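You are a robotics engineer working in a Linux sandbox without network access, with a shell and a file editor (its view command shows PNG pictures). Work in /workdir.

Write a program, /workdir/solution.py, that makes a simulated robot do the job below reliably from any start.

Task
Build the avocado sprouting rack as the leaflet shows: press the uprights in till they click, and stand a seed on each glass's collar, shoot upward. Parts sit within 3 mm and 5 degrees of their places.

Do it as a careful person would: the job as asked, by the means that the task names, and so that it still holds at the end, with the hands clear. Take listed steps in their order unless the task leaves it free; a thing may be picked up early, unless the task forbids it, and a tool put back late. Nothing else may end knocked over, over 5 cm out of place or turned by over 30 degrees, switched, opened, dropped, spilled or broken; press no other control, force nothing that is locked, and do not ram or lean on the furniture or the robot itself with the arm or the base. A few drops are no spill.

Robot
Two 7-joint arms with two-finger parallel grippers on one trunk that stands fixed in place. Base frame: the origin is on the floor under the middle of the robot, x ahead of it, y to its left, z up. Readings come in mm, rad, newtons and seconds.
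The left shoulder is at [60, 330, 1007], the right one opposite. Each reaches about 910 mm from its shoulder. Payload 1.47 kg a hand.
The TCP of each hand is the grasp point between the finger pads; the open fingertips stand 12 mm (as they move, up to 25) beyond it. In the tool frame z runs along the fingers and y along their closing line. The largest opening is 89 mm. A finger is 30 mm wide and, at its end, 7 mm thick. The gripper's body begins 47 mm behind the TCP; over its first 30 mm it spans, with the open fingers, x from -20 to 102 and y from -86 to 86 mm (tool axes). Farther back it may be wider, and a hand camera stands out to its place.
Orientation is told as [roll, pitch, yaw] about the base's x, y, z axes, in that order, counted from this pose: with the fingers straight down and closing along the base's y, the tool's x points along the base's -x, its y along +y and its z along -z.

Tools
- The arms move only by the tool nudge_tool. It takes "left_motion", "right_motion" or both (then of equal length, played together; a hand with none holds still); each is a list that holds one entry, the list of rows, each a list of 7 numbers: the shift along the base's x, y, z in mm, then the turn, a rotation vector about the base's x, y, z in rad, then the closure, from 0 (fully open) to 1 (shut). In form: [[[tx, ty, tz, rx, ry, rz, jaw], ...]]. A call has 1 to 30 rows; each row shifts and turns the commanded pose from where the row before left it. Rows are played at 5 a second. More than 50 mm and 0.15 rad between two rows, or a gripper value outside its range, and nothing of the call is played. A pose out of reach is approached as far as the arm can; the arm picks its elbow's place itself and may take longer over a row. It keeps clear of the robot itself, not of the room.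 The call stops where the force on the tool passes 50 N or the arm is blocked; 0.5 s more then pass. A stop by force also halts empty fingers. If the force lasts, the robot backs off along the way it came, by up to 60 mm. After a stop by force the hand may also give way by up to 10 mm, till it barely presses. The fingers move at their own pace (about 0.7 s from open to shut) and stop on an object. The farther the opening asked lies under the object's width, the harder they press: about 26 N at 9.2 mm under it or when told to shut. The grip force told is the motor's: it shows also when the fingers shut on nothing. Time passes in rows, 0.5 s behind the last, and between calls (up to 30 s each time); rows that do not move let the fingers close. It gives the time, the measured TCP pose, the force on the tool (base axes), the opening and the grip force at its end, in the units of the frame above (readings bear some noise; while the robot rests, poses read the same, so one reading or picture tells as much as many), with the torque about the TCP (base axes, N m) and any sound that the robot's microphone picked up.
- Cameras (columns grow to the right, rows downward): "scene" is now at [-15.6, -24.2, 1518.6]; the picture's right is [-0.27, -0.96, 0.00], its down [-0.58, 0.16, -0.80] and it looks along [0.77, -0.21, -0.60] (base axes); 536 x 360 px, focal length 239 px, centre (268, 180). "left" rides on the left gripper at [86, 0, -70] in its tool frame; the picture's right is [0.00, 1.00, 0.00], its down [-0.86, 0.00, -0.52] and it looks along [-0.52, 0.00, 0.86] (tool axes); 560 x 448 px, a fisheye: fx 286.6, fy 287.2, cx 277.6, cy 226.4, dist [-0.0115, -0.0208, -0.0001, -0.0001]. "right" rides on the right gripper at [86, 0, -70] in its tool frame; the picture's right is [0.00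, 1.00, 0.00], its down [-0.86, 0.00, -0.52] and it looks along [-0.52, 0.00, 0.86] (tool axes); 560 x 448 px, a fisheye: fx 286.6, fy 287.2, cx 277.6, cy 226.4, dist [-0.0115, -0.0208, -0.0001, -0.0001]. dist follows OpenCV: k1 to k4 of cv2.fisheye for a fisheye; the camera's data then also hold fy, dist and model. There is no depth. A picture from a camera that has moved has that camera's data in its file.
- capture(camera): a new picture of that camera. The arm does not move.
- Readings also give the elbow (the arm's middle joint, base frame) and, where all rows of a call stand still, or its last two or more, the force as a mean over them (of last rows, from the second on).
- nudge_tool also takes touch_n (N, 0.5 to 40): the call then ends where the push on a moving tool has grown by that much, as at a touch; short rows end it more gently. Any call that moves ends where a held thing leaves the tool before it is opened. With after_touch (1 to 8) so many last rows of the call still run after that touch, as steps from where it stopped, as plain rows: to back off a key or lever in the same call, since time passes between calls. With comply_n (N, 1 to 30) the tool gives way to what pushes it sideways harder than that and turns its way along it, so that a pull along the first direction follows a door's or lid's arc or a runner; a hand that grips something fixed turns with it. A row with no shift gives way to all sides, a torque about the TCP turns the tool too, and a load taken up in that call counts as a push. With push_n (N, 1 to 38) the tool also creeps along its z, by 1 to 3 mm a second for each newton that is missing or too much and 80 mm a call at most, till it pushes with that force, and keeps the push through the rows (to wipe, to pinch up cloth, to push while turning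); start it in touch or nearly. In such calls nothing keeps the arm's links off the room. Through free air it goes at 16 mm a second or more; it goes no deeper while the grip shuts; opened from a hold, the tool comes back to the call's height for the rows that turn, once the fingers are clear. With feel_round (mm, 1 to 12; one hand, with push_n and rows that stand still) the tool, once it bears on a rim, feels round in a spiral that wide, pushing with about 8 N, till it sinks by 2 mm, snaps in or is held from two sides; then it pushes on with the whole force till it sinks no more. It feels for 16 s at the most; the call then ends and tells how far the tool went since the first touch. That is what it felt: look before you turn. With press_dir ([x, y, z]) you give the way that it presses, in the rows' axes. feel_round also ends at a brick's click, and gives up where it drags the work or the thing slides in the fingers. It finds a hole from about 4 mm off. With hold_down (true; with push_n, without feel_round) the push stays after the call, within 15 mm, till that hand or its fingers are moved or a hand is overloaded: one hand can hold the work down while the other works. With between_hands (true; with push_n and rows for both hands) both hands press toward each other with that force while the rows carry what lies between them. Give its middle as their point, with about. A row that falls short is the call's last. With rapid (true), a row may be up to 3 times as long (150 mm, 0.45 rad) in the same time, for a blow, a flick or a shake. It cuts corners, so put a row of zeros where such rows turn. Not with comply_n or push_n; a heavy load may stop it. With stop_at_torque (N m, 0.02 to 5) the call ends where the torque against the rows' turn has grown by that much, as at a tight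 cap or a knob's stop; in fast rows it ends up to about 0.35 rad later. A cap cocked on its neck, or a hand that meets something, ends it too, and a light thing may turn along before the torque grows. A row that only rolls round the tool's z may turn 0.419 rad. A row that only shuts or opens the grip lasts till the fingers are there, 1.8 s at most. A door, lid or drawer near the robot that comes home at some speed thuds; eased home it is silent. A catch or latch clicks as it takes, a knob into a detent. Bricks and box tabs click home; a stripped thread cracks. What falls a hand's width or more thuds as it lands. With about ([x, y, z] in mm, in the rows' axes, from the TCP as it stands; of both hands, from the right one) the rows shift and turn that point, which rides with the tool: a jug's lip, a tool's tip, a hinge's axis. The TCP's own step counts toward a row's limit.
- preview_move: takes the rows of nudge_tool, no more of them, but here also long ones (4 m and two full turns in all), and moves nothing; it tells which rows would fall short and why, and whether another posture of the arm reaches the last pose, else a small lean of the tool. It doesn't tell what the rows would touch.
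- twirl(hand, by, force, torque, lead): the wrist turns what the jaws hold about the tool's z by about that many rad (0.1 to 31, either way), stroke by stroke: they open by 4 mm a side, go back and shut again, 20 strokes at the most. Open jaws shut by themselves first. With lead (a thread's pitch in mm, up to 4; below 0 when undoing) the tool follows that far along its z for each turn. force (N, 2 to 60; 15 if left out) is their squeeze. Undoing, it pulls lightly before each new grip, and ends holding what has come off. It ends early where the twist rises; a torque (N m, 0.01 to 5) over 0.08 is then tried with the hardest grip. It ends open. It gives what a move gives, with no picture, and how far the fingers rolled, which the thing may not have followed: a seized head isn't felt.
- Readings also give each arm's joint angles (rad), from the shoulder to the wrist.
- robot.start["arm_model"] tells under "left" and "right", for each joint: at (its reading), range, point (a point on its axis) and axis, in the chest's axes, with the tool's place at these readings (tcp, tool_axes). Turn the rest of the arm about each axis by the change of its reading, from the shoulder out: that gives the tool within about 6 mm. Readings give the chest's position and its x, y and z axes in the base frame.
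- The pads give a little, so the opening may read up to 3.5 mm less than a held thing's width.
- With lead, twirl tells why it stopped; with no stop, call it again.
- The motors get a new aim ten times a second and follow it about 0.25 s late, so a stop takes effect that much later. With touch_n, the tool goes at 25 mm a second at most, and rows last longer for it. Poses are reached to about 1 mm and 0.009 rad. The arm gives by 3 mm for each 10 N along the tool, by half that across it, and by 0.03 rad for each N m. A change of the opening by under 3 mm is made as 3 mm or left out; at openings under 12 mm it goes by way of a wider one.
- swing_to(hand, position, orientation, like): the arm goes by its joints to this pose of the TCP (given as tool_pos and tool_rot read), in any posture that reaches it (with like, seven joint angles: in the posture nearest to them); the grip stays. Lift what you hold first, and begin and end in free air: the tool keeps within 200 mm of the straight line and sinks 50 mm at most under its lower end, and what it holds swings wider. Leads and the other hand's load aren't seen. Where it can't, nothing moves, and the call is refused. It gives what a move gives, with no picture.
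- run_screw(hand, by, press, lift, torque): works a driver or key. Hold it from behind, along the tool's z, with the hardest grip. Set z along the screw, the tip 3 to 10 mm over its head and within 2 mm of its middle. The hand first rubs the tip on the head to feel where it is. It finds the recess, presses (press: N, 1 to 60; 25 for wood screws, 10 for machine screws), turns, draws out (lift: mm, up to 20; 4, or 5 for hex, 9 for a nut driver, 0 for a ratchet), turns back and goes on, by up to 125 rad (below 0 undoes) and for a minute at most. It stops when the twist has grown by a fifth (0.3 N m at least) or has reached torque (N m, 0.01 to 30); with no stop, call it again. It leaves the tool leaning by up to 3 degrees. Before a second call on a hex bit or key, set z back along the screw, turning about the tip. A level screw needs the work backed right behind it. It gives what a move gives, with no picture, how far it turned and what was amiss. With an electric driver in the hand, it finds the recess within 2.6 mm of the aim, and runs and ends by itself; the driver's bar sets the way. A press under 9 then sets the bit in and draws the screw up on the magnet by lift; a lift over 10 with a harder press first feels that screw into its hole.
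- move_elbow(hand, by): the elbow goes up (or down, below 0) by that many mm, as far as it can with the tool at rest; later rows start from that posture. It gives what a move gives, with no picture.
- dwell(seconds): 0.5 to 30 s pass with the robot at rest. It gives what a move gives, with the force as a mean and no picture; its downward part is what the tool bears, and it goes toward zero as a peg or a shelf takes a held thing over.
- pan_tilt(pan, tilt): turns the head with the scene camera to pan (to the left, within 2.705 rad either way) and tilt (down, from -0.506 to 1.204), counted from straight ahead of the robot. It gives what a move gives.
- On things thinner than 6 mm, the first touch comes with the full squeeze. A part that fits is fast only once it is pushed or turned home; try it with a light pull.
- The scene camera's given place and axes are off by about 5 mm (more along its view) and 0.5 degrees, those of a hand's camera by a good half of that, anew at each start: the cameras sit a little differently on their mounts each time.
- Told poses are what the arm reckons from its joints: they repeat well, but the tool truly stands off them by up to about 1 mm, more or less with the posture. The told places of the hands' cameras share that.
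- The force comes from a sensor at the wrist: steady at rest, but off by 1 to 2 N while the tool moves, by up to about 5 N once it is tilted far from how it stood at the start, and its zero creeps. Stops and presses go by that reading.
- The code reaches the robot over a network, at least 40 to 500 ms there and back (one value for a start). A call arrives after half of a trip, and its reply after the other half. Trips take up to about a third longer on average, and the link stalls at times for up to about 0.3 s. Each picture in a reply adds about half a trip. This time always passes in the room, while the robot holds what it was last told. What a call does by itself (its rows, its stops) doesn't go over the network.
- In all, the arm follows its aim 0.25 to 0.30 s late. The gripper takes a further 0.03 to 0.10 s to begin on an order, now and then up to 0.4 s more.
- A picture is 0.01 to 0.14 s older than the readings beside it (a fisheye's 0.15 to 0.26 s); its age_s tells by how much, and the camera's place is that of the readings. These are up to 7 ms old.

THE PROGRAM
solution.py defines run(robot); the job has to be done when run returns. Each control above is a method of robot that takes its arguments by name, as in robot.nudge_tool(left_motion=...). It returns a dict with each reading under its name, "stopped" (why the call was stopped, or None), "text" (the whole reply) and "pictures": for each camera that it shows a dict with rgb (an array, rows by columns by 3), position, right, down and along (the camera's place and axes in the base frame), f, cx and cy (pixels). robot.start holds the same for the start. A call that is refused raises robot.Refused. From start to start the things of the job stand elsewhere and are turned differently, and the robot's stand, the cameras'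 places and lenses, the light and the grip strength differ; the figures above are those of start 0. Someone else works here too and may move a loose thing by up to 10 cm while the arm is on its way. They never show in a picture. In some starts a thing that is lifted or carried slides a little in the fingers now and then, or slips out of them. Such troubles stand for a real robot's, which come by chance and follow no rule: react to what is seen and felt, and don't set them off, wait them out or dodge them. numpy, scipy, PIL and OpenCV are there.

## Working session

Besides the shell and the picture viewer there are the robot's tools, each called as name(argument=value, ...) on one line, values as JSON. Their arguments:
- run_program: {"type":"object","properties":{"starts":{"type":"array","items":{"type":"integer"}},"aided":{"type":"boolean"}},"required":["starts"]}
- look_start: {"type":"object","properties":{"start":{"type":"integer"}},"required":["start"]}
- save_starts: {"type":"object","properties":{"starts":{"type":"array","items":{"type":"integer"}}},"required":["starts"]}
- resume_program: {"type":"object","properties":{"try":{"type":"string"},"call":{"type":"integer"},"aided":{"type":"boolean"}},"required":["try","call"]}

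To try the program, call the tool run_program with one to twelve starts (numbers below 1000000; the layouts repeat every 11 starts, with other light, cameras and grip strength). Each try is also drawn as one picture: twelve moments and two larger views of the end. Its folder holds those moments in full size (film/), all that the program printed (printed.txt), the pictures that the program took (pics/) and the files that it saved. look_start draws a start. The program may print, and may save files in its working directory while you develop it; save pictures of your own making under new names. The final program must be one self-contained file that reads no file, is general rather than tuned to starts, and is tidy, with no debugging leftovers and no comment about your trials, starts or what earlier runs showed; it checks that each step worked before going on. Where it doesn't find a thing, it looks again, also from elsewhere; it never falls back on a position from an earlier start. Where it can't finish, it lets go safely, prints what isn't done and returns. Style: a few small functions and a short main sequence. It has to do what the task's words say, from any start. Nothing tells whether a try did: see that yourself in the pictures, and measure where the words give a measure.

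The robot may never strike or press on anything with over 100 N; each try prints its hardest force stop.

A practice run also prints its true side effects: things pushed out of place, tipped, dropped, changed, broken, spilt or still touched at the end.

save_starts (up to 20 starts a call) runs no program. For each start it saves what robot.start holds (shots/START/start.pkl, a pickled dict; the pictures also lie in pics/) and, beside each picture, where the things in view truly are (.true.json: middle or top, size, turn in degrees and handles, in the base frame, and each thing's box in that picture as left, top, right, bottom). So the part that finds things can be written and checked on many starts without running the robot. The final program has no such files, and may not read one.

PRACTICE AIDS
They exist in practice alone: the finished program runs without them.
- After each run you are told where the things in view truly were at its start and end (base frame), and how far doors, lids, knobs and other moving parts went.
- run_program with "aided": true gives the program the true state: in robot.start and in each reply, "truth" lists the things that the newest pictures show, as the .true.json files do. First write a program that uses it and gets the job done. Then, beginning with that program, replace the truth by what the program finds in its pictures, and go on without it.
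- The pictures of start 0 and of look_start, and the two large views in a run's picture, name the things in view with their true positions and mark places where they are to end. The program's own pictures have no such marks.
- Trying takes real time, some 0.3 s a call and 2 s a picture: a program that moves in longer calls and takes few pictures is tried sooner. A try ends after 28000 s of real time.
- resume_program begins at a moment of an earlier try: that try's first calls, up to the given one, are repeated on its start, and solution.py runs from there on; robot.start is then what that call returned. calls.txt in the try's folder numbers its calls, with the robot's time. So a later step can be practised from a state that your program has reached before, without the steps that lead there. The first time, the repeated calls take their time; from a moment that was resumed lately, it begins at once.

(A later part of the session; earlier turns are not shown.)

run_program(starts=[25,26,27,28,29,30,31,32,33,34,35,36], aided=true)

```text
start 25: the program ran to its end; ended at 1780 s after 775 calls; force stops 0; side effects: none; picture: runs/029_start25/film.png
truly, at the start (base frame, mm): rack base middle [703.0, -35.0, 764.0], turned -88.0 degrees; sprouting glass middle [688.0, 204.0, 806.0], turned -88.0 degrees; sprouting glass middle [684.0, 284.0, 806.0], turned -88.0 degrees; sprouting glass middle [768.0, 208.0, 806.0], turned -88.0 degrees; sprouting glass middle [764.0, 288.0, 806.0], turned -88.0 degrees; rack rail middle [593.0, -40.0, 760.0], turned -88.0 degrees; seed collar middle [603.0, -275.0, 763.0], turned -88.0 degrees; sprouted seed middle [759.0, -268.0, 785.0], turned -88.0 degrees; seed collar middle [607.0, -360.0, 763.0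], turned -88.0 degrees; sprouted seed middle [762.0, -338.0, 785.0], turned -38.0 degrees; seed collar middle [685.0, -271.0, 763.0], turned -88.0 degrees; sprouted seed middle [827.0, -265.0, 785.0], turned 12.0 degrees; seed collar middle [689.0, -356.0, 763.0], turned -88.0 degrees; sprouted seed middle [830.0, -335.0, 785.0], turned 62.0 degrees; rack upright middle [588.0, 272.0, 800.0], turned -88.0 degrees; rack upright middle [590.0, 208.0, 800.0], turned -88.0 degrees
truly, at the end (base frame, mm): rack base middle [699.0, -32.0, 764.0], turned -87.0 degrees; sprouting glass middle [695.0, 72.0, 813.0], turned -124.0 degrees; sprouting glass middle [701.0, -68.0, 813.0], turned -124.0 degrees; sprouting glass middle [697.0, 2.0, 813.0], turned -105.0 degrees; sprouting glass middle [705.0, -138.0, 813.0], turned -124.0 degrees; rack rail middle [699.0, -33.0, 830.0], turned -87.0 degrees; seed collar middle [701.0, -69.0, 867.0], turned -45.0 degrees; sprouted seed middle [759.0, -268.0, 785.0], turned -88.0 degrees; seed collar middle [698.0, 2.0, 867.0], turned -35.0 degrees; sprouted seed middle [695.0, 71.0, 894.0], turned 54.0 degrees; seed collar middle [705.0, -139.0, 867.0], turned -83.0 degrees; sprouted seed middle [584.0, 71.0, 785.0], turned 50.0 degrees; seed collar middle [694.0, 71.0, 867.0], turned -49.0 degrees; sprouted seed middle [830.0, -335.0, 785.0], turned 62.0 degrees; rack upright middle [693.0, 118.0, 803.0], turned -87.0 degrees; rack upright middle [706.0, -182.0, 803.0], turned -87.0 degrees
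[175] Trying again: the upright does not go into its place.
[775] Not done: 3 x seed (one seed could not be put in place).

start 26: the program ran to its end; ended at 957 s after 468 calls; force stops 0; side effects: none; picture: runs/029_start26/film.png
truly, at the start (base frame, mm): rack base middle [698.0, -78.0, 764.0], turned -90.0 degrees; sprouting glass middle [692.0, 162.0, 806.0], turned -90.0 degrees; sprouting glass middle [691.0, 242.0, 806.0], turned -90.0 degrees; sprouting glass middle [772.0, 162.0, 806.0], turned -90.0 degrees; sprouting glass middle [771.0, 242.0, 806.0], turned -90.0 degrees; rack rail middle [588.0, -79.0, 760.0], turned -90.0 degrees; seed collar middle [590.0, -314.0, 763.0], turned -90.0 degrees; sprouted seed middle [746.0, -313.0, 785.0], turned -90.0 degrees; seed collar middle [590.0, -399.0, 763.0], turned -90.0 degrees; sprouted seed middle [746.0, -383.0, 785.0], turned -40.0 degrees; seed collar middle [672.0, -313.0, 763.0], turned -90.0 degrees; sprouted seed middle [814.0, -312.0, 785.0], turned 10.0 degrees; seed collar middle [672.0, -398.0, 763.0], turned -90.0 degrees; sprouted seed middle [814.0, -382.0, 785.0], turned 60.0 degrees; rack upright middle [594.0, 233.0, 800.0], turned -90.0 degrees; rack upright middle [595.0, 169.0, 800.0], turned -90.0 degrees
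truly, at the end (base frame, mm): rack base middle [696.0, -74.0, 764.0], turned -90.0 degrees; sprouting glass middle [697.0, 30.0, 813.0], turned -131.0 degrees; sprouting glass middle [696.0, -180.0, 813.0], turned -120.0 degrees; sprouting glass middle [697.0, -39.0, 813.0], turned -110.0 degrees; sprouting glass middle [696.0, -110.0, 813.0], turned -120.0 degrees; rack rail middle [696.0, -74.0, 830.0], turned -90.0 degrees; seed collar middle [697.0, 31.0, 867.0], turned -61.0 degrees; sprouted seed middle [696.0, -111.0, 894.0], turned -78.0 degrees; seed collar middle [696.0, -40.0, 867.0], turned -31.0 degrees; sprouted seed middle [697.0, -40.0, 894.0], turned -12.0 degrees; seed collar middle [696.0, -179.0, 867.0], turned -50.0 degrees; sprouted seed middle [698.0, 31.0, 894.0], turned 76.0 degrees; seed collar middle [696.0, -110.0, 867.0], turned -40.0 degrees; sprouted seed middle [694.0, -180.0, 894.0], turned 51.0 degrees; rack upright middle [697.0, 76.0, 803.0], turned -91.0 degrees; rack upright middle [695.0, -224.0, 803.0], turned -91.0 degrees
[396] Trying again: the seed is not where it was seen.
[466] The rack is built.

start 27: the program ran to its end; ended at 1338 s after 419 calls; force stops 0; side effects: sr seed3 on the floor; picture: runs/029_start27/film.png
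truly, at the start (base frame, mm): rack base middle [703.0, -30.0, 764.0], turned -87.0 degrees; sprouting glass middle [686.0, 209.0, 806.0], turned -87.0 degrees; sprouting glass middle [681.0, 289.0, 806.0], turned -87.0 degrees; sprouting glass middle [765.0, 214.0, 806.0], turned -87.0 degrees; sprouting glass middle [761.0, 293.0, 806.0], turned -87.0 degrees; rack rail middle [593.0, -36.0, 760.0], turned -87.0 degrees; seed collar middle [605.0, -270.0, 763.0], turned -87.0 degrees; sprouted seed middle [761.0, -262.0, 785.0], turned -87.0 degrees; seed collar middle [610.0, -355.0, 763.0], turned -87.0 degrees; sprouted seed middle [765.0, -332.0, 785.0], turned -37.0 degrees; seed collar middle [687.0, -266.0, 763.0], turned -87.0 degrees; sprouted seed middle [829.0, -259.0, 785.0], turned 13.0 degrees; seed collar middle [692.0, -351.0, 763.0], turned -87.0 degrees; sprouted seed middle [833.0, -329.0, 785.0], turned 63.0 degrees; rack upright middle [585.0, 276.0, 800.0], turned -87.0 degrees; rack upright middle [588.0, 212.0, 800.0], turned -87.0 degrees
truly, at the end (base frame, mm): rack base middle [703.0, -30.0, 764.0], turned -87.0 degrees; sprouting glass middle [698.0, 76.0, 813.0], turned -124.0 degrees; sprouting glass middle [706.0, -64.0, 813.0], turned -124.0 degrees; sprouting glass middle [702.0, 6.0, 813.0], turned -104.0 degrees; sprouting glass middle [709.0, -134.0, 813.0], turned -124.0 degrees; rack rail middle [703.0, -29.0, 830.0], turned -87.0 degrees; seed collar middle [706.0, -65.0, 867.0], turned -44.0 degrees; sprouted seed middle [761.0, -262.0, 785.0], turned -87.0 degrees; seed collar middle [703.0, 5.0, 867.0], turned -31.0 degrees; sprouted seed middle [764.0, -332.0, 785.0], turned -37.0 degrees; seed collar middle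 [709.0, -134.0, 867.0], turned -74.0 degrees; sprouted seed middle [696.0, 75.0, 896.0], turned 75.0 degrees; seed collar middle [698.0, 75.0, 867.0], turned -51.0 degrees; sprouted seed middle [628.0, -391.0, 17.0], turned -66.0 degrees; rack upright middle [695.0, 120.0, 803.0], turned -87.0 degrees; rack upright middle [711.0, -180.0, 803.0], turned -86.0 degrees
[115] Trying again: the rail does not go into its place.
[305] Trying again: the right arm was kept from its aim.
[328] Trying again: the seed is not in the fingers.
[356] Trying again: the right arm cannot swing to its aim.
[416] Not done: 3 x seed (one seed cannot be found).

start 28: the program ran to its end; ended at 676 s after 316 calls; force stops 0; side effects: none; picture: runs/029_start28/film.png
truly, at the start (base frame, mm): rack base middle [695.0, -80.0, 764.0], turned -90.0 degrees; sprouting glass middle [692.0, 160.0, 806.0], turned -90.0 degrees; sprouting glass middle [692.0, 240.0, 806.0], turned -90.0 degrees; sprouting glass middle [772.0, 160.0, 806.0], turned -90.0 degrees; sprouting glass middle [772.0, 240.0, 806.0], turned -90.0 degrees; rack rail middle [585.0, -79.0, 760.0], turned -90.0 degrees; seed collar middle [583.0, -314.0, 763.0], turned -90.0 degrees; sprouted seed middle [739.0, -315.0, 785.0], turned -90.0 degrees; seed collar middle [582.0, -399.0, 763.0], turned -90.0 degrees; sprouted seed middle [738.0, -385.0, 785.0], turned -40.0 degrees; seed collar middle [665.0, -314.0, 763.0], turned -90.0 degrees; sprouted seed middle [807.0, -316.0, 785.0], turned 10.0 degrees; seed collar middle [664.0, -399.0, 763.0], turned -90.0 degrees; sprouted seed middle [806.0, -386.0, 785.0], turned 60.0 degrees; rack upright middle [595.0, 233.0, 800.0], turned -90.0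 degrees; rack upright middle [595.0, 169.0, 800.0], turned -90.0 degrees
truly, at the end (base frame, mm): rack base middle [694.0, -79.0, 764.0], turned -90.0 degrees; sprouting glass middle [696.0, 26.0, 813.0], turned -131.0 degrees; sprouting glass middle [694.0, -184.0, 813.0], turned -121.0 degrees; sprouting glass middle [694.0, -43.0, 813.0], turned -111.0 degrees; sprouting glass middle [694.0, -113.0, 813.0], turned -121.0 degrees; rack rail middle [695.0, -79.0, 830.0], turned -90.0 degrees; seed collar middle [697.0, 26.0, 867.0], turned -61.0 degrees; sprouted seed middle [696.0, -113.0, 894.0], turned -58.0 degrees; seed collar middle [695.0, -44.0, 867.0], turned -31.0 degrees; sprouted seed middle [694.0, -44.0, 894.0], turned -43.0 degrees; seed collar middle [694.0, -184.0, 867.0], turned -80.0 degrees; sprouted seed middle [696.0, 26.0, 895.0], turned 77.0 degrees; seed collar middle [695.0, -114.0, 867.0], turned -41.0 degrees; sprouted seed middle [694.0, -184.0, 894.0], turned 51.0 degrees; rack upright middle [695.0, 71.0, 803.0], turned -91.0 degrees; rack upright middle [693.0, -229.0, 803.0], turned -90.0 degrees
[314] The rack is built.

start 29: the program ran to its end; ended at 1580 s after 607 calls; force stops 0; side effects: none; picture: runs/029_start29/film.png
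truly, at the start (base frame, mm): rack base middle [698.0, -38.0, 764.0], turned -88.0 degrees; sprouting glass middle [686.0, 202.0, 806.0], turned -88.0 degrees; sprouting glass middle [684.0, 282.0, 806.0], turned -88.0 degrees; sprouting glass middle [766.0, 204.0, 806.0], turned -88.0 degrees; sprouting glass middle [764.0, 284.0, 806.0], turned -88.0 degrees; rack rail middle [588.0, -41.0, 760.0], turned -88.0 degrees; seed collar middle [594.0, -276.0, 763.0], turned -88.0 degrees; sprouted seed middle [750.0, -272.0, 785.0], turned -88.0 degrees; seed collar middle [596.0, -361.0, 763.0], turned -88.0 degrees; sprouted seed middle [752.0, -342.0, 785.0], turned -38.0 degrees; seed collar middle [676.0, -274.0, 763.0], turned -88.0 degrees; sprouted seed middle [818.0, -270.0, 785.0], turned 12.0 degrees; seed collar middle [678.0, -359.0, 763.0], turned -88.0 degrees; sprouted seed middle [820.0, -340.0, 785.0], turned 62.0 degrees; rack upright middle [587.0, 271.0, 800.0], turned -88.0 degrees; rack upright middle [589.0, 207.0, 800.0], turned -88.0 degrees
truly, at the end (base frame, mm): rack base middle [698.0, -38.0, 764.0], turned -89.0 degrees; sprouting glass middle [696.0, 67.0, 813.0], turned -127.0 degrees; sprouting glass middle [698.0, -73.0, 813.0], turned -127.0 degrees; sprouting glass middle [697.0, -3.0, 813.0], turned -108.0 degrees; sprouting glass middle [700.0, -143.0, 813.0], turned -127.0 degrees; rack rail middle [697.0, -37.0, 830.0], turned -89.0 degrees; seed collar middle [698.0, -73.0, 867.0], turned -47.0 degrees; sprouted seed middle [750.0, -272.0, 785.0], turned -88.0 degrees; seed collar middle [697.0, -2.0, 867.0], turned -37.0 degrees; sprouted seed middle [752.0, -342.0, 785.0], turned -38.0 degrees; seed collar middle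 [700.0, -142.0, 867.0], turned -77.0 degrees; sprouted seed middle [695.0, 68.0, 894.0], turned 79.0 degrees; seed collar middle [696.0, 68.0, 867.0], turned -57.0 degrees; sprouted seed middle [586.0, 69.0, 785.0], turned 74.0 degrees; rack upright middle [694.0, 112.0, 803.0], turned -89.0 degrees; rack upright middle [701.0, -188.0, 803.0], turned -89.0 degrees
[335] Trying again: the seed is not where it was seen.
[607] Not done: 3 x seed (one seed could not be put in place).

start 30: the program ran to its end; ended at 1766 s after 645 calls; force stops 0; side effects: none; picture: runs/029_start30/film.png
truly, at the start (base frame, mm): rack base middle [699.0, -30.0, 764.0], turned -90.0 degrees; sprouting glass middle [692.0, 210.0, 806.0], turned -90.0 degrees; sprouting glass middle [691.0, 290.0, 806.0], turned -90.0 degrees; sprouting glass middle [772.0, 211.0, 806.0], turned -90.0 degrees; sprouting glass middle [771.0, 291.0, 806.0], turned -90.0 degrees; rack rail middle [589.0, -30.0, 760.0], turned -90.0 degrees; seed collar middle [590.0, -265.0, 763.0], turned -90.0 degrees; sprouted seed middle [746.0, -264.0, 785.0], turned -90.0 degrees; seed collar middle [591.0, -350.0, 763.0], turned -90.0 degrees; sprouted seed middle [747.0, -334.0, 785.0], turned -40.0 degrees; seed collar middle [672.0, -265.0, 763.0], turned -90.0 degrees; sprouted seed middle [814.0, -264.0, 785.0], turned 10.0 degrees; seed collar middle [673.0, -350.0, 763.0], turned -90.0 degrees; sprouted seed middle [815.0, -334.0, 785.0], turned 60.0 degrees; rack upright middle [594.0, 282.0, 800.0], turned -90.0 degrees; rack upright middle [595.0, 218.0, 800.0], turned -90.0 degrees
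truly, at the end (base frame, mm): rack base middle [698.0, -30.0, 764.0], turned -90.0 degrees; sprouting glass middle [699.0, 75.0, 813.0], turned -129.0 degrees; sprouting glass middle [700.0, -64.0, 813.0], turned -129.0 degrees; sprouting glass middle [699.0, 5.0, 813.0], turned -109.0 degrees; sprouting glass middle [700.0, -135.0, 813.0], turned -129.0 degrees; rack rail middle [699.0, -30.0, 830.0], turned -90.0 degrees; seed collar middle [699.0, 5.0, 867.0], turned -48.0 degrees; sprouted seed middle [746.0, -264.0, 785.0], turned -90.0 degrees; seed collar middle [700.0, -64.0, 867.0], turned -84.0 degrees; sprouted seed middle [747.0, -334.0, 785.0], turned -40.0 degrees; seed collar middle [701.0, -135.0, 867.0], turned -79.0 degrees; sprouted seed middle [698.0, 75.0, 894.0], turned 79.0 degrees; seed collar middle [699.0, 75.0, 867.0], turned -59.0 degrees; sprouted seed middle [588.0, 80.0, 785.0], turned 99.0 degrees; rack upright middle [697.0, 120.0, 803.0], turned -90.0 degrees; rack upright middle [699.0, -180.0, 803.0], turned -89.0 degrees
[166] Trying again: the collar is not where it was seen.
[645] Not done: 3 x seed (one seed could not be put in place).

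start 31: the program ran to its end; ended at 1737 s after 622 calls; force stops 0; side effects: none; picture: runs/029_start31/film.png
truly, at the start (base frame, mm): rack base middle [710.0, -79.0, 764.0], turned -88.0 degrees; sprouting glass middle [696.0, 161.0, 806.0], turned -88.0 degrees; sprouting glass middle [692.0, 241.0, 806.0], turned -88.0 degrees; sprouting glass middle [775.0, 164.0, 806.0], turned -88.0 degrees; sprouting glass middle [772.0, 244.0, 806.0], turned -88.0 degrees; rack rail middle [600.0, -83.0, 760.0], turned -88.0 degrees; seed collar middle [610.0, -318.0, 763.0], turned -88.0 degrees; sprouted seed middle [766.0, -312.0, 785.0], turned -88.0 degrees; seed collar middle [614.0, -403.0, 763.0], turned -88.0 degrees; sprouted seed middle [769.0, -382.0, 785.0], turned -38.0 degrees; seed collar middle [692.0, -315.0, 763.0], turned -88.0 degrees; sprouted seed middle [834.0, -309.0, 785.0], turned 12.0 degrees; seed collar middle [695.0, -400.0, 763.0], turned -88.0 degrees; sprouted seed middle [837.0, -379.0, 785.0], turned 62.0 degrees; rack upright middle [596.0, 229.0, 800.0], turned -88.0 degrees; rack upright middle [598.0, 165.0, 800.0], turned -88.0 degrees
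truly, at the end (base frame, mm): rack base middle [710.0, -78.0, 764.0], turned -88.0 degrees; sprouting glass middle [707.0, 27.0, 813.0], turned -125.0 degrees; sprouting glass middle [714.0, -183.0, 813.0], turned -115.0 degrees; sprouting glass middle [710.0, -43.0, 813.0], turned -106.0 degrees; sprouting glass middle [712.0, -113.0, 813.0], turned -116.0 degrees; rack rail middle [710.0, -78.0, 830.0], turned -88.0 degrees; seed collar middle [707.0, 28.0, 867.0], turned -55.0 degrees; sprouted seed middle [600.0, 30.0, 785.0], turned -20.0 degrees; seed collar middle [710.0, -43.0, 867.0], turned -26.0 degrees; sprouted seed middle [769.0, -382.0, 785.0], turned -38.0 degrees; seed collar middle [714.0, -183.0, 867.0], turned -76.0 degrees; sprouted seed middle [834.0, -309.0, 785.0], turned 12.0 degrees; seed collar middle [713.0, -113.0, 867.0], turned -35.0 degrees; sprouted seed middle [837.0, -379.0, 785.0], turned 62.0 degrees; rack upright middle [704.0, 71.0, 803.0], turned -88.0 degrees; rack upright middle [716.0, -228.0, 803.0], turned -88.0 degrees
[622] Not done: 4 x seed (one seed could not be put in place).

start 32: the program ran to its end; ended at 1188 s after 433 calls; force stops 0; side effects: sr seed3 on the floor; picture: runs/029_start32/film.png
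truly, at the start (base frame, mm): rack base middle [704.0, -57.0, 764.0], turned -87.0 degrees; sprouting glass middle [687.0, 183.0, 806.0], turned -87.0 degrees; sprouting glass middle [683.0, 262.0, 806.0], turned -87.0 degrees; sprouting glass middle [767.0, 186.0, 806.0], turned -87.0 degrees; sprouting glass middle [763.0, 266.0, 806.0], turned -87.0 degrees; rack rail middle [594.0, -62.0, 760.0], turned -87.0 degrees; seed collar middle [605.0, -297.0, 763.0], turned -87.0 degrees; sprouted seed middle [761.0, -289.0, 785.0], turned -87.0 degrees; seed collar middle [609.0, -382.0, 763.0], turned -87.0 degrees; sprouted seed middle [764.0, -359.0, 785.0], turned -37.0 degrees; seed collar middle [687.0, -293.0, 763.0], turned -87.0 degrees; sprouted seed middle [829.0, -286.0, 785.0], turned 13.0 degrees; seed collar middle [691.0, -378.0, 763.0], turned -87.0 degrees; sprouted seed middle [832.0, -356.0, 785.0], turned 63.0 degrees; rack upright middle [586.0, 250.0, 800.0], turned -87.0 degrees; rack upright middle [589.0, 186.0, 800.0], turned -87.0 degrees
truly, at the end (base frame, mm): rack base middle [704.0, -57.0, 764.0], turned -87.0 degrees; sprouting glass middle [698.0, 49.0, 813.0], turned -124.0 degrees; sprouting glass middle [709.0, -160.0, 813.0], turned -117.0 degrees; sprouting glass middle [703.0, -21.0, 813.0], turned -104.0 degrees; sprouting glass middle [706.0, -90.0, 813.0], turned -114.0 degrees; rack rail middle [704.0, -56.0, 830.0], turned -87.0 degrees; seed collar middle [698.0, 49.0, 867.0], turned -54.0 degrees; sprouted seed middle [761.0, -289.0, 785.0], turned -87.0 degrees; seed collar middle [706.0, -91.0, 867.0], turned -25.0 degrees; sprouted seed middle [764.0, -359.0, 785.0], turned -37.0 degrees; seed collar middle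 [709.0, -160.0, 867.0], turned -74.0 degrees; sprouted seed middle [698.0, 49.0, 894.0], turned 84.0 degrees; seed collar middle [703.0, -21.0, 867.0], turned -34.0 degrees; sprouted seed middle [165.0, 401.0, 31.0], turned -132.0 degrees; rack upright middle [696.0, 93.0, 803.0], turned -87.0 degrees; rack upright middle [711.0, -206.0, 803.0], turned -87.0 degrees
[340] Trying again: the seed is not where it was seen.
[368] Trying again: the left arm cannot swing to its aim.
[430] Not done: 3 x seed (one seed cannot be found).

start 33: the program ran to its end; ended at 1881 s after 733 calls; force stops 0; side effects: none; picture: runs/029_start33/film.png
truly, at the start (base frame, mm): rack base middle [702.0, -64.0, 764.0], turned -90.0 degrees; sprouting glass middle [695.0, 176.0, 806.0], turned -90.0 degrees; sprouting glass middle [695.0, 256.0, 806.0], turned -90.0 degrees; sprouting glass middle [775.0, 176.0, 806.0], turned -90.0 degrees; sprouting glass middle [775.0, 256.0, 806.0], turned -90.0 degrees; rack rail middle [592.0, -65.0, 760.0], turned -90.0 degrees; seed collar middle [594.0, -300.0, 763.0], turned -90.0 degrees; sprouted seed middle [750.0, -299.0, 785.0], turned -90.0 degrees; seed collar middle [594.0, -385.0, 763.0], turned -90.0 degrees; sprouted seed middle [750.0, -369.0, 785.0], turned -40.0 degrees; seed collar middle [676.0, -300.0, 763.0], turned -90.0 degrees; sprouted seed middle [818.0, -299.0, 785.0], turned 10.0 degrees; seed collar middle [676.0, -385.0, 763.0], turned -90.0 degrees; sprouted seed middle [818.0, -369.0, 785.0], turned 60.0 degrees; rack upright middle [598.0, 247.0, 800.0], turned -90.0 degrees; rack upright middle [598.0, 183.0, 800.0], turned -90.0 degrees
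truly, at the end (base frame, mm): rack base middle [703.0, -62.0, 764.0], turned -90.0 degrees; sprouting glass middle [703.0, 43.0, 813.0], turned -129.0 degrees; sprouting glass middle [705.0, -167.0, 813.0], turned -119.0 degrees; sprouting glass middle [704.0, -27.0, 813.0], turned -109.0 degrees; sprouting glass middle [704.0, -97.0, 813.0], turned -119.0 degrees; rack rail middle [704.0, -62.0, 830.0], turned -90.0 degrees; seed collar middle [704.0, 43.0, 867.0], turned -59.0 degrees; sprouted seed middle [750.0, -299.0, 785.0], turned -90.0 degrees; seed collar middle [704.0, -27.0, 867.0], turned -29.0 degrees; sprouted seed middle [750.0, -369.0, 785.0], turned -40.0 degrees; seed collar middle [705.0, -167.0, 867.0], turned -79.0 degrees; sprouted seed middle [705.0, 44.0, 894.0], turned 78.0 degrees; seed collar middle [705.0, -97.0, 867.0], turned -39.0 degrees; sprouted seed middle [596.0, 45.0, 785.0], turned 99.0 degrees; rack upright middle [702.0, 88.0, 803.0], turned -90.0 degrees; rack upright middle [704.0, -212.0, 803.0], turned -90.0 degrees
[733] Not done: 3 x seed (one seed could not be put in place).

start 34: the program ran to its end; ended at 1568 s after 585 calls; force stops 0; side effects: none; picture: runs/029_start34/film.png
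truly, at the start (base frame, mm): rack base middle [705.0, -77.0, 764.0], turned -87.0 degrees; sprouting glass middle [687.0, 163.0, 806.0], turned -87.0 degrees; sprouting glass middle [683.0, 242.0, 806.0], turned -87.0 degrees; sprouting glass middle [767.0, 167.0, 806.0], turned -87.0 degrees; sprouting glass middle [763.0, 247.0, 806.0], turned -87.0 degrees; rack rail middle [595.0, -83.0, 760.0], turned -87.0 degrees; seed collar middle [608.0, -317.0, 763.0], turned -87.0 degrees; sprouted seed middle [763.0, -309.0, 785.0], turned -87.0 degrees; seed collar middle [612.0, -402.0, 763.0], turned -87.0 degrees; sprouted seed middle [767.0, -379.0, 785.0], turned -37.0 degrees; seed collar middle [690.0, -313.0, 763.0], turned -87.0 degrees; sprouted seed middle [831.0, -305.0, 785.0], turned 13.0 degrees; seed collar middle [694.0, -398.0, 763.0], turned -87.0 degrees; sprouted seed middle [835.0, -375.0, 785.0], turned 63.0 degrees; rack upright middle [586.0, 229.0, 800.0], turned -87.0 degrees; rack upright middle [590.0, 165.0, 800.0], turned -87.0 degrees
truly, at the end (base frame, mm): rack base middle [705.0, -77.0, 764.0], turned -87.0 degrees; sprouting glass middle [700.0, 28.0, 813.0], turned -124.0 degrees; sprouting glass middle [711.0, -182.0, 813.0], turned -114.0 degrees; sprouting glass middle [703.0, -42.0, 813.0], turned -114.0 degrees; sprouting glass middle [707.0, -113.0, 813.0], turned -117.0 degrees; rack rail middle [705.0, -77.0, 830.0], turned -87.0 degrees; seed collar middle [701.0, 28.0, 867.0], turned -54.0 degrees; sprouted seed middle [763.0, -309.0, 785.0], turned -87.0 degrees; seed collar middle [704.0, -42.0, 867.0], turned -26.0 degrees; sprouted seed middle [767.0, -379.0, 785.0], turned -37.0 degrees; seed collar middle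 [711.0, -182.0, 867.0], turned -83.0 degrees; sprouted seed middle [589.0, 30.0, 785.0], turned 58.0 degrees; seed collar middle [707.0, -114.0, 867.0], turned -34.0 degrees; sprouted seed middle [835.0, -375.0, 785.0], turned 63.0 degrees; rack upright middle [697.0, 73.0, 803.0], turned -87.0 degrees; rack upright middle [713.0, -227.0, 803.0], turned -87.0 degrees
[457] Trying again: the seed is not where it was seen.
[585] Not done: 4 x seed (one seed could not be put in place).

start 35: the program ran to its end; ended at 792 s after 339 calls; force stops 0; side effects: none; picture: runs/029_start35/film.png
truly, at the start (base frame, mm): rack base middle [695.0, -7.0, 764.0], turned -90.0 degrees; sprouting glass middle [691.0, 233.0, 806.0], turned -90.0 degrees; sprouting glass middle [691.0, 313.0, 806.0], turned -90.0 degrees; sprouting glass middle [771.0, 233.0, 806.0], turned -90.0 degrees; sprouting glass middle [771.0, 313.0, 806.0], turned -90.0 degrees; rack rail middle [585.0, -6.0, 760.0], turned -90.0 degrees; seed collar middle [585.0, -241.0, 763.0], turned -90.0 degrees; sprouted seed middle [741.0, -242.0, 785.0], turned -90.0 degrees; seed collar middle [584.0, -326.0, 763.0], turned -90.0 degrees; sprouted seed middle [741.0, -312.0, 785.0], turned -40.0 degrees; seed collar middle [667.0, -242.0, 763.0], turned -90.0 degrees; sprouted seed middle [809.0, -242.0, 785.0], turned 10.0 degrees; seed collar middle [666.0, -327.0, 763.0], turned -90.0 degrees; sprouted seed middle [809.0, -312.0, 785.0], turned 60.0 degrees; rack upright middle [594.0, 306.0, 800.0], turned -90.0 degrees; rack upright middle [594.0, 242.0, 800.0], turned -90.0 degrees
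truly, at the end (base frame, mm): rack base middle [695.0, -7.0, 764.0], turned -90.0 degrees; sprouting glass middle [695.0, 28.0, 813.0], turned -110.0 degrees; sprouting glass middle [696.0, -42.0, 813.0], turned -120.0 degrees; sprouting glass middle [696.0, 99.0, 813.0], turned -130.0 degrees; sprouting glass middle [696.0, -111.0, 813.0], turned -120.0 degrees; rack rail middle [695.0, -6.0, 830.0], turned -90.0 degrees; seed collar middle [695.0, -42.0, 867.0], turned -50.0 degrees; sprouted seed middle [695.0, -40.0, 894.0], turned -58.0 degrees; seed collar middle [696.0, 29.0, 867.0], turned -40.0 degrees; sprouted seed middle [695.0, 99.0, 894.0], turned 26.0 degrees; seed collar middle [696.0, -111.0, 867.0], turned -80.0 degrees; sprouted seed middle [697.0, 29.0, 894.0], turned 79.0 degrees; seed collar middle [696.0, 99.0, 867.0], turned -60.0 degrees; sprouted seed middle [695.0, -111.0, 894.0], turned 37.0 degrees; rack upright middle [695.0, -157.0, 803.0], turned -90.0 degrees; rack upright middle [695.0, 143.0, 803.0], turned -90.0 degrees
[314] Trying again: the seed is not where it was seen.
[337] The rack is built.

start 36: the program ran to its end; ended at 1635 s after 647 calls; force stops 0; side effects: none; picture: runs/029_start36/film.png
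truly, at the start (base frame, mm): rack base middle [703.0, -35.0, 764.0], turned -88.0 degrees; sprouting glass middle [688.0, 204.0, 806.0], turned -88.0 degrees; sprouting glass middle [684.0, 284.0, 806.0], turned -88.0 degrees; sprouting glass middle [768.0, 208.0, 806.0], turned -88.0 degrees; sprouting glass middle [764.0, 288.0, 806.0], turned -88.0 degrees; rack rail middle [593.0, -40.0, 760.0], turned -88.0 degrees; seed collar middle [603.0, -275.0, 763.0], turned -88.0 degrees; sprouted seed middle [759.0, -268.0, 785.0], turned -88.0 degrees; seed collar middle [607.0, -360.0, 763.0], turned -88.0 degrees; sprouted seed middle [762.0, -338.0, 785.0], turned -38.0 degrees; seed collar middle [685.0, -271.0, 763.0], turned -88.0 degrees; sprouted seed middle [827.0, -265.0, 785.0], turned 12.0 degrees; seed collar middle [689.0, -356.0, 763.0], turned -88.0 degrees; sprouted seed middle [830.0, -335.0, 785.0], turned 62.0 degrees; rack upright middle [588.0, 272.0, 800.0], turned -88.0 degrees; rack upright middle [590.0, 208.0, 800.0], turned -88.0 degrees
truly, at the end (base frame, mm): rack base middle [703.0, -35.0, 764.0], turned -88.0 degrees; sprouting glass middle [698.0, 70.0, 813.0], turned -125.0 degrees; sprouting glass middle [704.0, -70.0, 813.0], turned -124.0 degrees; sprouting glass middle [701.0, -1.0, 813.0], turned -105.0 degrees; sprouting glass middle [708.0, -140.0, 813.0], turned -124.0 degrees; rack rail middle [703.0, -36.0, 830.0], turned -87.0 degrees; seed collar middle [705.0, -71.0, 867.0], turned -45.0 degrees; sprouted seed middle [698.0, 71.0, 894.0], turned 28.0 degrees; seed collar middle [701.0, 0.0, 867.0], turned -34.0 degrees; sprouted seed middle [762.0, -338.0, 785.0], turned -38.0 degrees; seed collar middle [709.0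, -140.0, 867.0], turned -74.0 degrees; sprouted seed middle [827.0, -265.0, 785.0], turned 12.0 degrees; seed collar middle [699.0, 70.0, 867.0], turned -54.0 degrees; sprouted seed middle [589.0, 72.0, 785.0], turned 100.0 degrees; rack upright middle [697.0, 115.0, 803.0], turned -88.0 degrees; rack upright middle [709.0, -185.0, 803.0], turned -88.0 degrees
[81] Trying again: the rail is not where it was seen.
[647] Not done: 3 x seed (one seed could not be put in place).
```

```bash
cd /workdir; for s in 26 29 35 34 32; do echo "# $s"; grep -vE "^  \." runs/029_start$s/log.txt | grep -B4 -A4 "not where it was" | cut -c1-170 | head -12; done
```

```text
# 26
SEATED seed 1.00 [ 0.8  0.7 -0.4] [ 0.  -0.2  0. ] err [-0.5 -0.  -0.1] tilt 0.0/0 true [698.0, 31.0, 894.0] yaw 76.0
=== seed call 390
PLAN right lean 10 take [ 746.4 -381.1  753.9] 0 put -1
    fit#85 pick pics [394] share 0.05 moved [ 0.3 -0.2 -0. ] [0. 0. 0.]
PRINT Trying again: the seed is not where it was seen.
    fit#86 search_fallen pics [400, 402, 404] share 0.98 moved [-0.2 -0.   0. ] [-0.1  0.3 -0. ]
    fit#87 search_fallen pics [400, 402, 404] share 0.78 moved [-1.6 -0.2 17.3] [-0.6  1.6 -0. ]
    fit#88 search_fallen pics [400, 402, 404] share 0.29 moved [ 0.  -0.7  0.1] [ 0.9 -0.2 -0. ]
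    fit#89 search_fallen pics [400, 402, 404] share 0.16 moved [ 2.9 -1.4 -5.9] [ 1.1  2.1 -0. ]
# 29
LOWER False -9.6 [-0.3 -0.9 -0.1] None
LOWER True -0.8 [-0.1 -0.8  0. ] err [ 0.4 -0.5  0.3] tilt 0.1/2 true [585.0, 73.0, 785.0] yaw 94.0
=== seed call 323
RESCUE left L 15 take lean 15 askew 2 put [585.6  70.  754.1] tilt 0 askew 2 cpu 85
PRINT Trying again: the seed is not where it was seen.
    fit#60 search_fallen pics [337, 339, 341] share 0.97 moved [ 0.  -0.1 -0. ] [-0.1 -0.1 -0. ]
    fit#61 search_fallen pics [337, 339, 341] share 0.68 moved [ 0.   0.7 16.2] [-0.1  3.   0. ]
    fit#62 search_fallen pics [337, 339, 341] share 0.25 moved [ 0.2  0.3 -0.6] [0.1 0.5 0. ]
    fit#63 search_fallen pics [337, 339, 341] share 0.11 moved [4.2 4.4 2.1] [-3.1  3.6 -0. ]
# 35
LOWER True -1.3 [-0.6  0.4 -0.4] err [ 0.4  0.1 -0.9] tilt 0.2/0 true [585.0, -115.0, 785.0] yaw 90.0
=== seed call 310
PLAN right lean 10 take [ 585.3 -116.2  753.4] 40 put 0
    fit#71 pick pics [312] share 0.01 moved [ 0.  0. -0.] [-0.  0. -0.]
PRINT Trying again: the seed is not where it was seen.
    fit#72 search_fallen pics [318, 320, 322] share 0.98 moved [-0. -0.  0.] [-0.1  0.   0. ]
    fit#73 search_fallen pics [318, 320, 322] share 0.70 moved [-1.1 -0.4 17.6] [-0.1 -0.5  0. ]
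    fit#74 search_fallen pics [318, 320, 322] share 0.24 moved [ 0.4  0.5 -0.6] [-0.4  0.9  0. ]
    fit#75 search_fallen pics [318, 320, 322] share 0.12 moved [ 3.5 -4.6  4.8] [ 3.1  2.8 -0. ]
# 34
LOWER False -8.5 [ 0.4 -0.7  0. ] None
LOWER True -1.2 [ 0.5 -0.5  0.2] err [-9.1 -3.7 -1.5] tilt 0.3/1 true [599.0, 34.0, 785.0] yaw 58.0
=== seed call 446
RESCUE right L 15 take lean 15 askew 1 put [590.4  28.  752.7] tilt 0 askew 1 cpu 147
PRINT Trying again: the seed is not where it was seen.
    fit#55 search_fallen pics [459, 461, 463] share 0.95 moved [-0.1 -0.4  0.1] [-1.   0.1  0. ]
    fit#56 search_fallen pics [459, 461, 463] share 0.74 moved [-0.  -0.1 19. ] [0.  0.1 0. ]
    fit#57 search_fallen pics [459, 461, 463] share 0.96 moved [ 0.1 -0.   0. ] [-0.1 -0.1 -0. ]
    fit#58 search_fallen pics [459, 461, 463] share 0.76 moved [-0.4 -0.1 18.9] [-0.2  0.6 -0. ]
# 32
LOWER False -8.9 [-0.6 -0.3 -0.6] None
LOWER True 2.9 [-0.3 -0.2 -0.2] err [-3.1 -1.5  1.6] tilt 0.5/3 true [591.0, 50.0, 785.0] yaw 102.0
=== seed call 328
RESCUE left L 15 take lean 15 askew 1 put [587.7  47.7 751.7] tilt 0 askew 1 cpu 83
PRINT Trying again: the seed is not where it was seen.
    fit#60 search_fallen pics [342, 344, 346] share 0.92 moved [ 0.   0.2 -0.1] [0.4 0.  0. ]
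    fit#61 search_fallen pics [342, 344, 346] share 0.62 moved [ 0.1  2.3 18.8] [-1.2 -0.5  0. ]
    fit#62 search_fallen pics [342, 344, 346] share 0.66 moved [-1.2 -0.3 -0.5] [-2.6  2.1 -0. ]
    fit#63 search_fallen pics [342, 344, 346] share 0.47 moved [ 1.3  2.  17.3] [-0.7  1.6  0. ]
```

```bash
cd /workdir; grep -vE "^  \.|^    fit" runs/029_start33/log.txt | awk '/=== seed/{f=1} f' | cut -c1-170 | head -24; echo; grep -vE "^  \.|^    fit" runs/029_start27/log.txt | awk '/=== seed/{f=1} f' | cut -c1-170 | head -40
```

```text
=== seed call 303
RESCUE right L 15 take lean 15 askew 2 put [592.5  46.5 753.7] tilt 0 askew 5 cpu 42
LOWER False -8.9 [0.4 0.4 0.1] None
LOWER True -0.9 [0.8 0.7 0.4] err [ 0.5  0.9 -0.2] tilt 0.4/1 true [592.0, 47.0, 785.0] yaw 41.0
=== seed call 323
PLAN left lean 10 take [592.5  46.5 753.7] -39 put 1
PICK seed err [ 1.  -0.6 -0.3] tilt 0.0/0 true [592.0, 47.0, 785.0] yaw 41.0
MEASURE seed 0.71 err [-0.7 -1.1 -1.9] tilt 5.5/0  | slid [-0.7 -0.3 -1.7] [ 0.2 -5.4 -0. ] | rack 1.00 err [ 0.3  0.1 -0.8] 
LOWER True 5.8 [-0.1 -0.9  1.3] err [-0.8 -0.3 -2.5] tilt 0.2/5 true [705.0, 43.0, 902.0] yaw 82.0
SEATED seed 0.62 [1.7 1.4 0.2] [ 0.2  0.2 -0. ] err [-0.7 -0.9 -0.3] tilt 0.0/0 true [705.0, 44.0, 894.0] yaw 78.0
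=== seed call 336
RESCUE right L 15 take lean 15 askew 3 put [594.2  46.7 753.7] tilt 0 askew 4 cpu 48
LOWER False -8.1 [0.7 0.6 0.2] None
LOWER True -1.3 [1.3 0.6 0.3] err [ 0.8  0.2 -0.6] tilt 0.1/0 true [593.0, 46.0, 785.0] yaw 91.0
=== seed call 359
RESCUE left L 15 take lean 15 askew 1 put [594.2  46.7 753.7] tilt 0 askew 1 cpu 57
LOWER False -9.6 [-0.1 -1.2 -0.1] None
LOWER True -1.0 [ 0.1 -1.3  0.1] err [ 0.  -1.7 -0.3] tilt 0.4/1 true [594.0, 47.0, 785.0] yaw 92.0
=== seed call 381
RESCUE left L 15 take lean 15 askew 1 put [594.2  46.7 753.7] tilt 0 askew 1 cpu 67
LOWER False -8.6 [ 0.2 -1.4  0.2] None
LOWER True -0.9 [-0.1 -1.6  0.8] err [ 0.6  1.9 -0.2] tilt 0.4/2 true [594.0, 47.0, 785.0] yaw 92.0
=== seed call 403
RESCUE left L 15 take lean 15 askew 1 put [594.2  46.7 753.7] tilt 0 askew 1 cpu 76

=== seed call 255
RESCUE right L 15 take lean 15 askew 5 put [587.2  73.6 752.7] tilt 0 askew 4 cpu 136
LOWER False -8.5 [ 0.2  0.1 -0.1] None
LOWER True -1.1 [-0.2  0.1  0.5] err [-0.2  1.  -1.4] tilt 0.1/2 true [587.0, 74.0, 785.0] yaw 46.0
=== seed call 275
PLAN left lean 10 take [587.2  73.6 752.7] -37 put 3
PICK seed err [-0.2 -1.  -1.3] tilt 0.0/0 true [587.0, 75.0, 785.0] yaw 46.0
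MEASURE seed 0.65 err [-0.3 -0.7 -1.1] tilt 2.3/1  | slid [0.4 0.7 0.3] [-0.  -2.5 -0. ] | rack 1.00 err [-0.7  0.4 -1.8] 
LOWER True 9.9 [ 0.6 -0.3  0.4] err [-0.5 -0.2 -0.4] tilt 0.4/2 true [698.0, 75.0, 903.0] yaw 86.0
SEATED seed 0.98 [ 0.9 -0.   2.2] [ 0.1 -0.   0. ] err [ 0.3 -0.6 -3.3] tilt 0.0/15 true [697.0, 76.0, 896.0] yaw 74.0
=== seed call 290
RESCUE right L 15 take lean 15 askew 0 put [587.2  74.4 752.7] tilt 0 askew 4 cpu 141
LOWER False -9.0 [0.  0.4 0.1] None
PRINT Trying again: the right arm was kept from its aim.
MATCHES 0.91[ 795. -284.  769.]t104 0.91[ 795. -284.  769.]t104 0.91[ 795. -284.  769.]t105
SOUGHT seed call 313 cpu 189 err [ 1.9 -1.7  0.9] tilt 104.0/106 true [793.0, -282.0, 768.0] yaw -45.0
STANDING False
RESCUE right L 65 take lean -40 askew 166 put [593.2 -35.4 752.7] tilt 0 askew 4 cpu 190
LOWER True 1.8 [-0.2 -1.2  0.4] None
PRINT Trying again: the seed is not in the fingers.
MATCHES 0.91[ 803. -314.  770.]t104 0.84[ 803. -314.  772.]t87 0.14[ 808. -304.  810.]t41
SOUGHT seed call 334 cpu 235 err [ 1.3 -1.1  0.5] tilt 103.7/106 true [802.0, -313.0, 769.0] yaw 81.0
STANDING False
RESCUE right L 65 take lean -40 askew 179 put [593.2 -35.4 752.7] tilt 0 askew 4 cpu 236
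LOWER False -8.6 [-0.3  0.4  0.2] None
LOWER False -10.3 [ 0.1 -0.1 -0.1] err [-1.9  0.5 -0.1] tilt 54.8/57 true [417.0, -470.0, 754.0] yaw -72.0
PRINT Trying again: the right arm cannot swing to its aim.
MATCHES 0.01[ 259. -411.  906.]t59 0.00[ 476. -559.  895.]t44 0.00[ 509. -603.  891.]t66
MATCHES 0.27[705.  81. 870.]t126 0.03[719. 133. 776.]t42 0.01[ 723. -171.  892.]t38
MATCHES 0.04[728. 130. 776.]t6 0.04[728. 130. 776.]t6 0.03[732.  82. 785.]t21
MATCHES 0.02[ 727. -147.  783.]t98 0.01[ 646. -439.  852.]t97 0.00[ 654. -405.  869.]t79
MATCHES 0.08[668.  43. 796.]t55 0.05[694. 113. 879.]t36 0.02[884. -42. 856.]t101
MATCHES 0.06[905. -74. 801.]t114 0.05[906. -45. 819.]t19 0.05[905. -97. 810.]t19
MATCHES 0.01[607. 317. 891.]t47 0.01[614. 315. 876.]t57 0.00[696. 231. 874.]t75
MATCHES 0.01[ 664. -573.  899.]t49 0.01[ 667. -545.  893.]t55 0.01[ 683. -466.  864.]t63
PRINT Not done: 3 x seed (one seed cannot be found).
```

```bash
cd /workdir; grep -vE "^    fit" runs/029_start27/log.txt | awk '/^  \.29[5-9] |^  \.30[0-5] |^  \.34[0-9] |^  \.35[0-6] /' | cut -c1-330; echo; grep -vE "^    fit" runs/029_start32/log.txt | awk '/^  \.35[0-9] |^  \.36[0-8] |RESCUE|SOUGHT|STANDING/' | cut -c1-300
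```

```text
  .295 swing_to [-0.01, 0.869, 0.026, 0.707, -0.021, 1.306, 0.005] 
  .296 747.8 r n6 d[  32.2    0.1 -128.4]  -> [830.7, -330.5, 884.0] F[-0.1, 0.1, -0.1] w54.5 j[-0.01, 1.072, 0.023, 0.717, -0.021, 1.093, 0.005] 
  .297 751.3 r n13 d[ -0.1   0.2 -62.9] touch -> [830.4, -330.5, 821.7] F[-0.1, 0.2, 0.1] w54.5 j[-0.01, 1.108, 0.021, 0.827, -0.023, 0.946, 0.005] 
  .298 752.9 r n3 d[0. 0. 0.]  -> [830.4, -330.5, 822.0] F[0.1, 0.3, 0.3] w54.5 j[-0.01, 1.108, 0.021, 0.827, -0.023, 0.946, 0.005] 
  .300 757.3 r n14 d[  0.    0.  -40.1] touch -> [830.1, -330.5, 781.6] F[0.0, 0.4, 0.1] w54.5 j[-0.01, 1.164, 0.021, 0.841, -0.023, 0.874, 0.005] 
  .301 759.5 r n1 d[0. 0. 0.]  -> [830.0, -330.5, 782.0] F[0.1, 0.5, 2.2] w36.4 j[-0.01, 1.152, 0.019, 0.867, -0.023, 0.853, 0.01] 
  .302 761.4 r n10 d[-30.2  -0.6 231.1]  -> [817.7, -330.6, 926.6] F[-0.7, 0.1, -0.7] w0.0 j[-0.01, 0.956, 0.021, 0.801, -0.017, 1.124, 0.009] ['stopped in row 6 (right hand): the held thing left the tool; the commanded pose is now the measured one']
  .303 763.0 r n1 d[0. 0. 0.]  -> [817.4, -330.5, 926.8] F[-0.2, 0.3, 0.3] w45.6 j[-0.01, 0.951, 0.021, 0.812, -0.017, 1.117, 0.009] 
  .304 764.8 r n4 d[ 0.  0. 77.]  -> [816.4, -330.6, 984.1] F[0.2, 0.3, -0.1] w45.6 j[-0.003, 1.089, 0.016, 0.396, -0.014, 1.393, 0.005] ['right hand out of reach, approached as far as the arm can: row 4 (row 4: the arm is stretched; short by 20.0 mm and 0.0 rad)']
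  .305 766.6 r n4 d[-17.3   0.    9.1]  -> [798.9, -330.7, 992.9] F[-0.1, 0.3, 0.0] w45.6 j[-0.007, 0.845, 0.014, 0.806, -0.009, 1.229, 0.005] 
  .340 908.5 r n6 d[  -0.4   -0.  -128.2]  -> [797.9, -321.7, 884.8] F[-0.1, 0.3, -0.4] w53.6 j[-0.956, 1.363, 1.379, 1.541, -1.532, 0.639, -2.363] 
  .341 911.7 r n11 d[  0.   -0.1 -53.4] touch -> [798.1, -322.1, 831.0] F[-0.3, 0.5, -0.4] w53.6 j[-0.935, 1.429, 1.302, 1.52, -1.613, 0.564, -2.335] 
  .342 913.3 r n3 d[0. 0. 0.]  -> [798.0, -321.8, 830.9] F[-0.3, 0.6, -0.1] w53.6 j[-0.932, 1.421, 1.297, 1.524, -1.627, 0.565, -2.313] 
  .344 917.8 r n14 d[  0.    0.  -39.9] touch -> [798.0, -322.0, 791.8] F[-0.3, 0.4, 0.2] w53.6 j[-0.906, 1.464, 1.232, 1.491, -1.674, 0.504, -2.293] 
  .345 920.6 r n1 d[0. 0. 0.]  -> [797.8, -321.9, 792.3] F[-0.3, 0.5, 2.1] w34.4 j[-0.908, 1.464, 1.232, 1.491, -1.674, 0.503, -2.293] 
  .346 923.4 r n9 d[ -0.3   0.1 221.3]  -> [797.1, -322.2, 1012.6] F[-0.2, 0.3, -0.2] w34.4 j[-0.958, 1.204, 1.541, 1.48, -1.339, 0.826, -2.435] 
  .347 swing_to [-0.496, -0.504, 0.054, 2.407, 0.115, 1.084, -0.494] 
  .348 934.6 r n30 d[  0.    0.  -59.6] touch -> [400.2, -469.7, 959.8] F[0.1, 0.2, 0.1] w34.4 j[-0.483, -0.459, 0.054, 2.545, 0.124, 0.899, -0.506] 
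  .349 941.6 r n30 d[  0.    0.  -59.6] touch -> [400.1, -470.0, 899.9] F[0.3, 0.1, 0.0] w34.4 j[-0.469, -0.361, 0.051, 2.655, 0.14, 0.695, -0.524] 
  .350 948.6 r n30 d[  0.    0.  -59.6] touch -> [400.0, -470.0, 839.9] F[-0.1, -0.2, 0.2] w34.4 j[-0.447, -0.208, 0.042, 2.724, 0.171, 0.468, -0.557] 
  .351 955.6 r n30 d[  0.    0.  -59.6] touch -> [400.1, -470.3, 779.8] F[0.1, 0.1, 0.0] w34.4 j[-0.412, 0.005, 0.033, 2.747, 0.278, 0.236, -0.649] 
  .352 957.1 r n3 d[ 0.  0. -6.] touch -> [400.2, -469.8, 773.6] F[0.1, -0.1, -0.1] w34.4 j[-0.41, 0.028, 0.037, 2.747, 0.298, 0.213, -0.663] 
  .353 958.6 r n1 d[0. 0. 0.]  -> [400.4, -469.9, 773.9] F[0.1, 0.1, 0.2] w46.0 j[-0.41, 0.028, 0.037, 2.747, 0.298, 0.213, -0.663] ['heard: thud']
  .354 960.4 r n4 d[ 0.  0. 77.]  -> [399.7, -469.9, 851.3] F[-0.1, 0.1, 0.0] w46.0 j[-0.436, -0.243, 0.026, 2.717, 0.154, 0.51, -0.543] 
  .355 962.9 r n8 d[ -0.4  -0.3 160.8]  -> [399.3, -470.5, 1011.7] F[0.0, 0.0, 0.2] w46.0 j[-0.482, -0.503, 0.042, 2.428, 0.108, 1.059, -0.492] 
  .356 swing_to [-0.482, -0.504, 0.042, 2.405, 0.106, 1.084, -0.489] 

RESCUE right L 15 take lean 15 askew 3 put [587.3  47.8 751.7] tilt 0 askew 3 cpu 39
RESCUE right L 15 take lean 15 askew 2 put [587.7  47.7 751.7] tilt 0 askew 3 cpu 45
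RESCUE left L 15 take lean 15 askew 1 put [587.7  47.7 751.7] tilt 0 askew 1 cpu 55
RESCUE left L 15 take lean 15 askew 1 put [587.7  47.7 751.7] tilt 0 askew 1 cpu 64
RESCUE left L 15 take lean 15 askew 1 put [587.7  47.7 751.7] tilt 0 askew 1 cpu 73
RESCUE left L 15 take lean 15 askew 1 put [587.7  47.7 751.7] tilt 0 askew 1 cpu 83
SOUGHT seed call 346 cpu 135 err [ 0.5 -0.8  0.7] tilt 92.4/95 true [555.0, 125.0, 771.0] yaw 0.0
STANDING False
RESCUE left L 60 take lean -32 askew 137 put [587.7  47.7 751.7] tilt 0 askew 1 cpu 138
  .350 swing_to [-0.464, -0.51, 0.028, 2.41, 0.101, 1.084, -0.48] 
  .351 swing_to [-1.335, -0.401, 1.421, 2.051, 1.044, 1.073, 1.635] 
  .352 787.6 l n6 d[  -0.1    0.1 -107.8]  -> [556.0, 121.7, 902.8] F[-0.4, -0.4, -0.2] w54.0 j[-1.628, -0.449, 1.803, 2.166, 1.258, 0.906, 1.419] 
  .353 791.6 l n16 d[  0.1   0.1 -75.9] touch -> [556.3, 122.5, 828.0] F[-0.5, -0.3, -0.2] w54.0 j[-1.806, -0.602, 2.005, 2.175, 1.496, 0.904, 1.236] 
  .354 792.8 l n3 d[0. 0. 0.]  -> [556.3, 122.4, 828.3] F[-0.6, -0.6, -0.3] w54.0 j[-1.806, -0.602, 2.005, 2.175, 1.496, 0.904, 1.236] 
  .356 796.3 l n14 d[  0.    0.  -40.2] touch -> [555.8, 121.9, 787.7] F[-0.2, -0.1, -0.6] w54.0 j[-1.876, -0.695, 2.093, 2.164, 1.62, 0.913, 1.148] 
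  .357 797.9 l n1 d[0. 0. 0.]  -> [556.0, 121.7, 787.9] F[-0.1, -0.6, 0.2] w36.3 j[-1.88, -0.696, 2.093, 2.161, 1.616, 0.92, 1.141] 
  .358 800.3 l n9 d[ -0.4  -0.6 224.1]  -> [556.1, 121.3, 1011.9] F[-0.4, -0.4, -0.6] w36.3 j[-1.318, -0.374, 1.419, 2.054, 1.019, 1.052, 1.648] 
  .359 swing_to [-0.492, -0.506, 0.051, 2.407, 0.117, 1.086, -0.494] 
  .360 810.9 l n30 d[  0.    0.  -59.6] touch -> [400.0, 470.1, 959.6] F[-0.6, -0.3, -0.8] w36.3 j[-0.482, -0.459, 0.049, 2.546, 0.126, 0.899, -0.508] 
  .361 817.5 l n30 d[  0.    0.  -59.6] touch -> [400.2, 470.1, 899.1] F[-0.3, -0.6, -0.7] w36.3 j[-0.466, -0.36, 0.045, 2.655, 0.143, 0.691, -0.527] 
  .362 824.1 l n30 d[  0.    0.  -59.6] touch -> [400.1, 469.8, 839.5] F[-0.2, -0.5, -0.6] w36.3 j[-0.443, -0.206, 0.037, 2.726, 0.178, 0.468, -0.56] 
  .363 830.7 l n30 d[  0.    0.  -59.6] touch -> [400.0, 469.9, 779.9] F[-0.1, 0.0, -0.7] w36.3 j[-0.405, 0.003, 0.028, 2.747, 0.293, 0.237, -0.66] 
  .364 832.3 l n5 d[ 0.   0.  -9.9] touch -> [400.2, 470.0, 770.1] F[-0.2, -0.3, -0.8] w36.3 j[-0.403, 0.044, 0.033, 2.745, 0.335, 0.201, -0.693] 
  .365 833.3 l n1 d[0. 0. 0.]  -> [400.2, 470.0, 770.2] F[-0.2, -0.3, 0.0] w45.6 j[-0.403, 0.044, 0.033, 2.745, 0.335, 0.201, -0.693] ['heard: thud, thud']
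  .366 834.8 l n4 d[ 0.  0. 77.]  -> [399.5, 470.1, 846.8] F[0.1, -0.1, -0.5] w45.6 j[-0.429, -0.23, 0.019, 2.723, 0.164, 0.494, -0.55] 
  .367 837.0 l n8 d[ -0.3   0.5 163.2]  -> [399.2, 470.3, 1009.8] F[0.0, -0.8, -0.7] w45.6 j[-0.478, -0.503, 0.038, 2.431, 0.106, 1.058, -0.487] 
  .368 swing_to [-0.476, -0.504, 0.038, 2.407, 0.105, 1.084, -0.483] 
```

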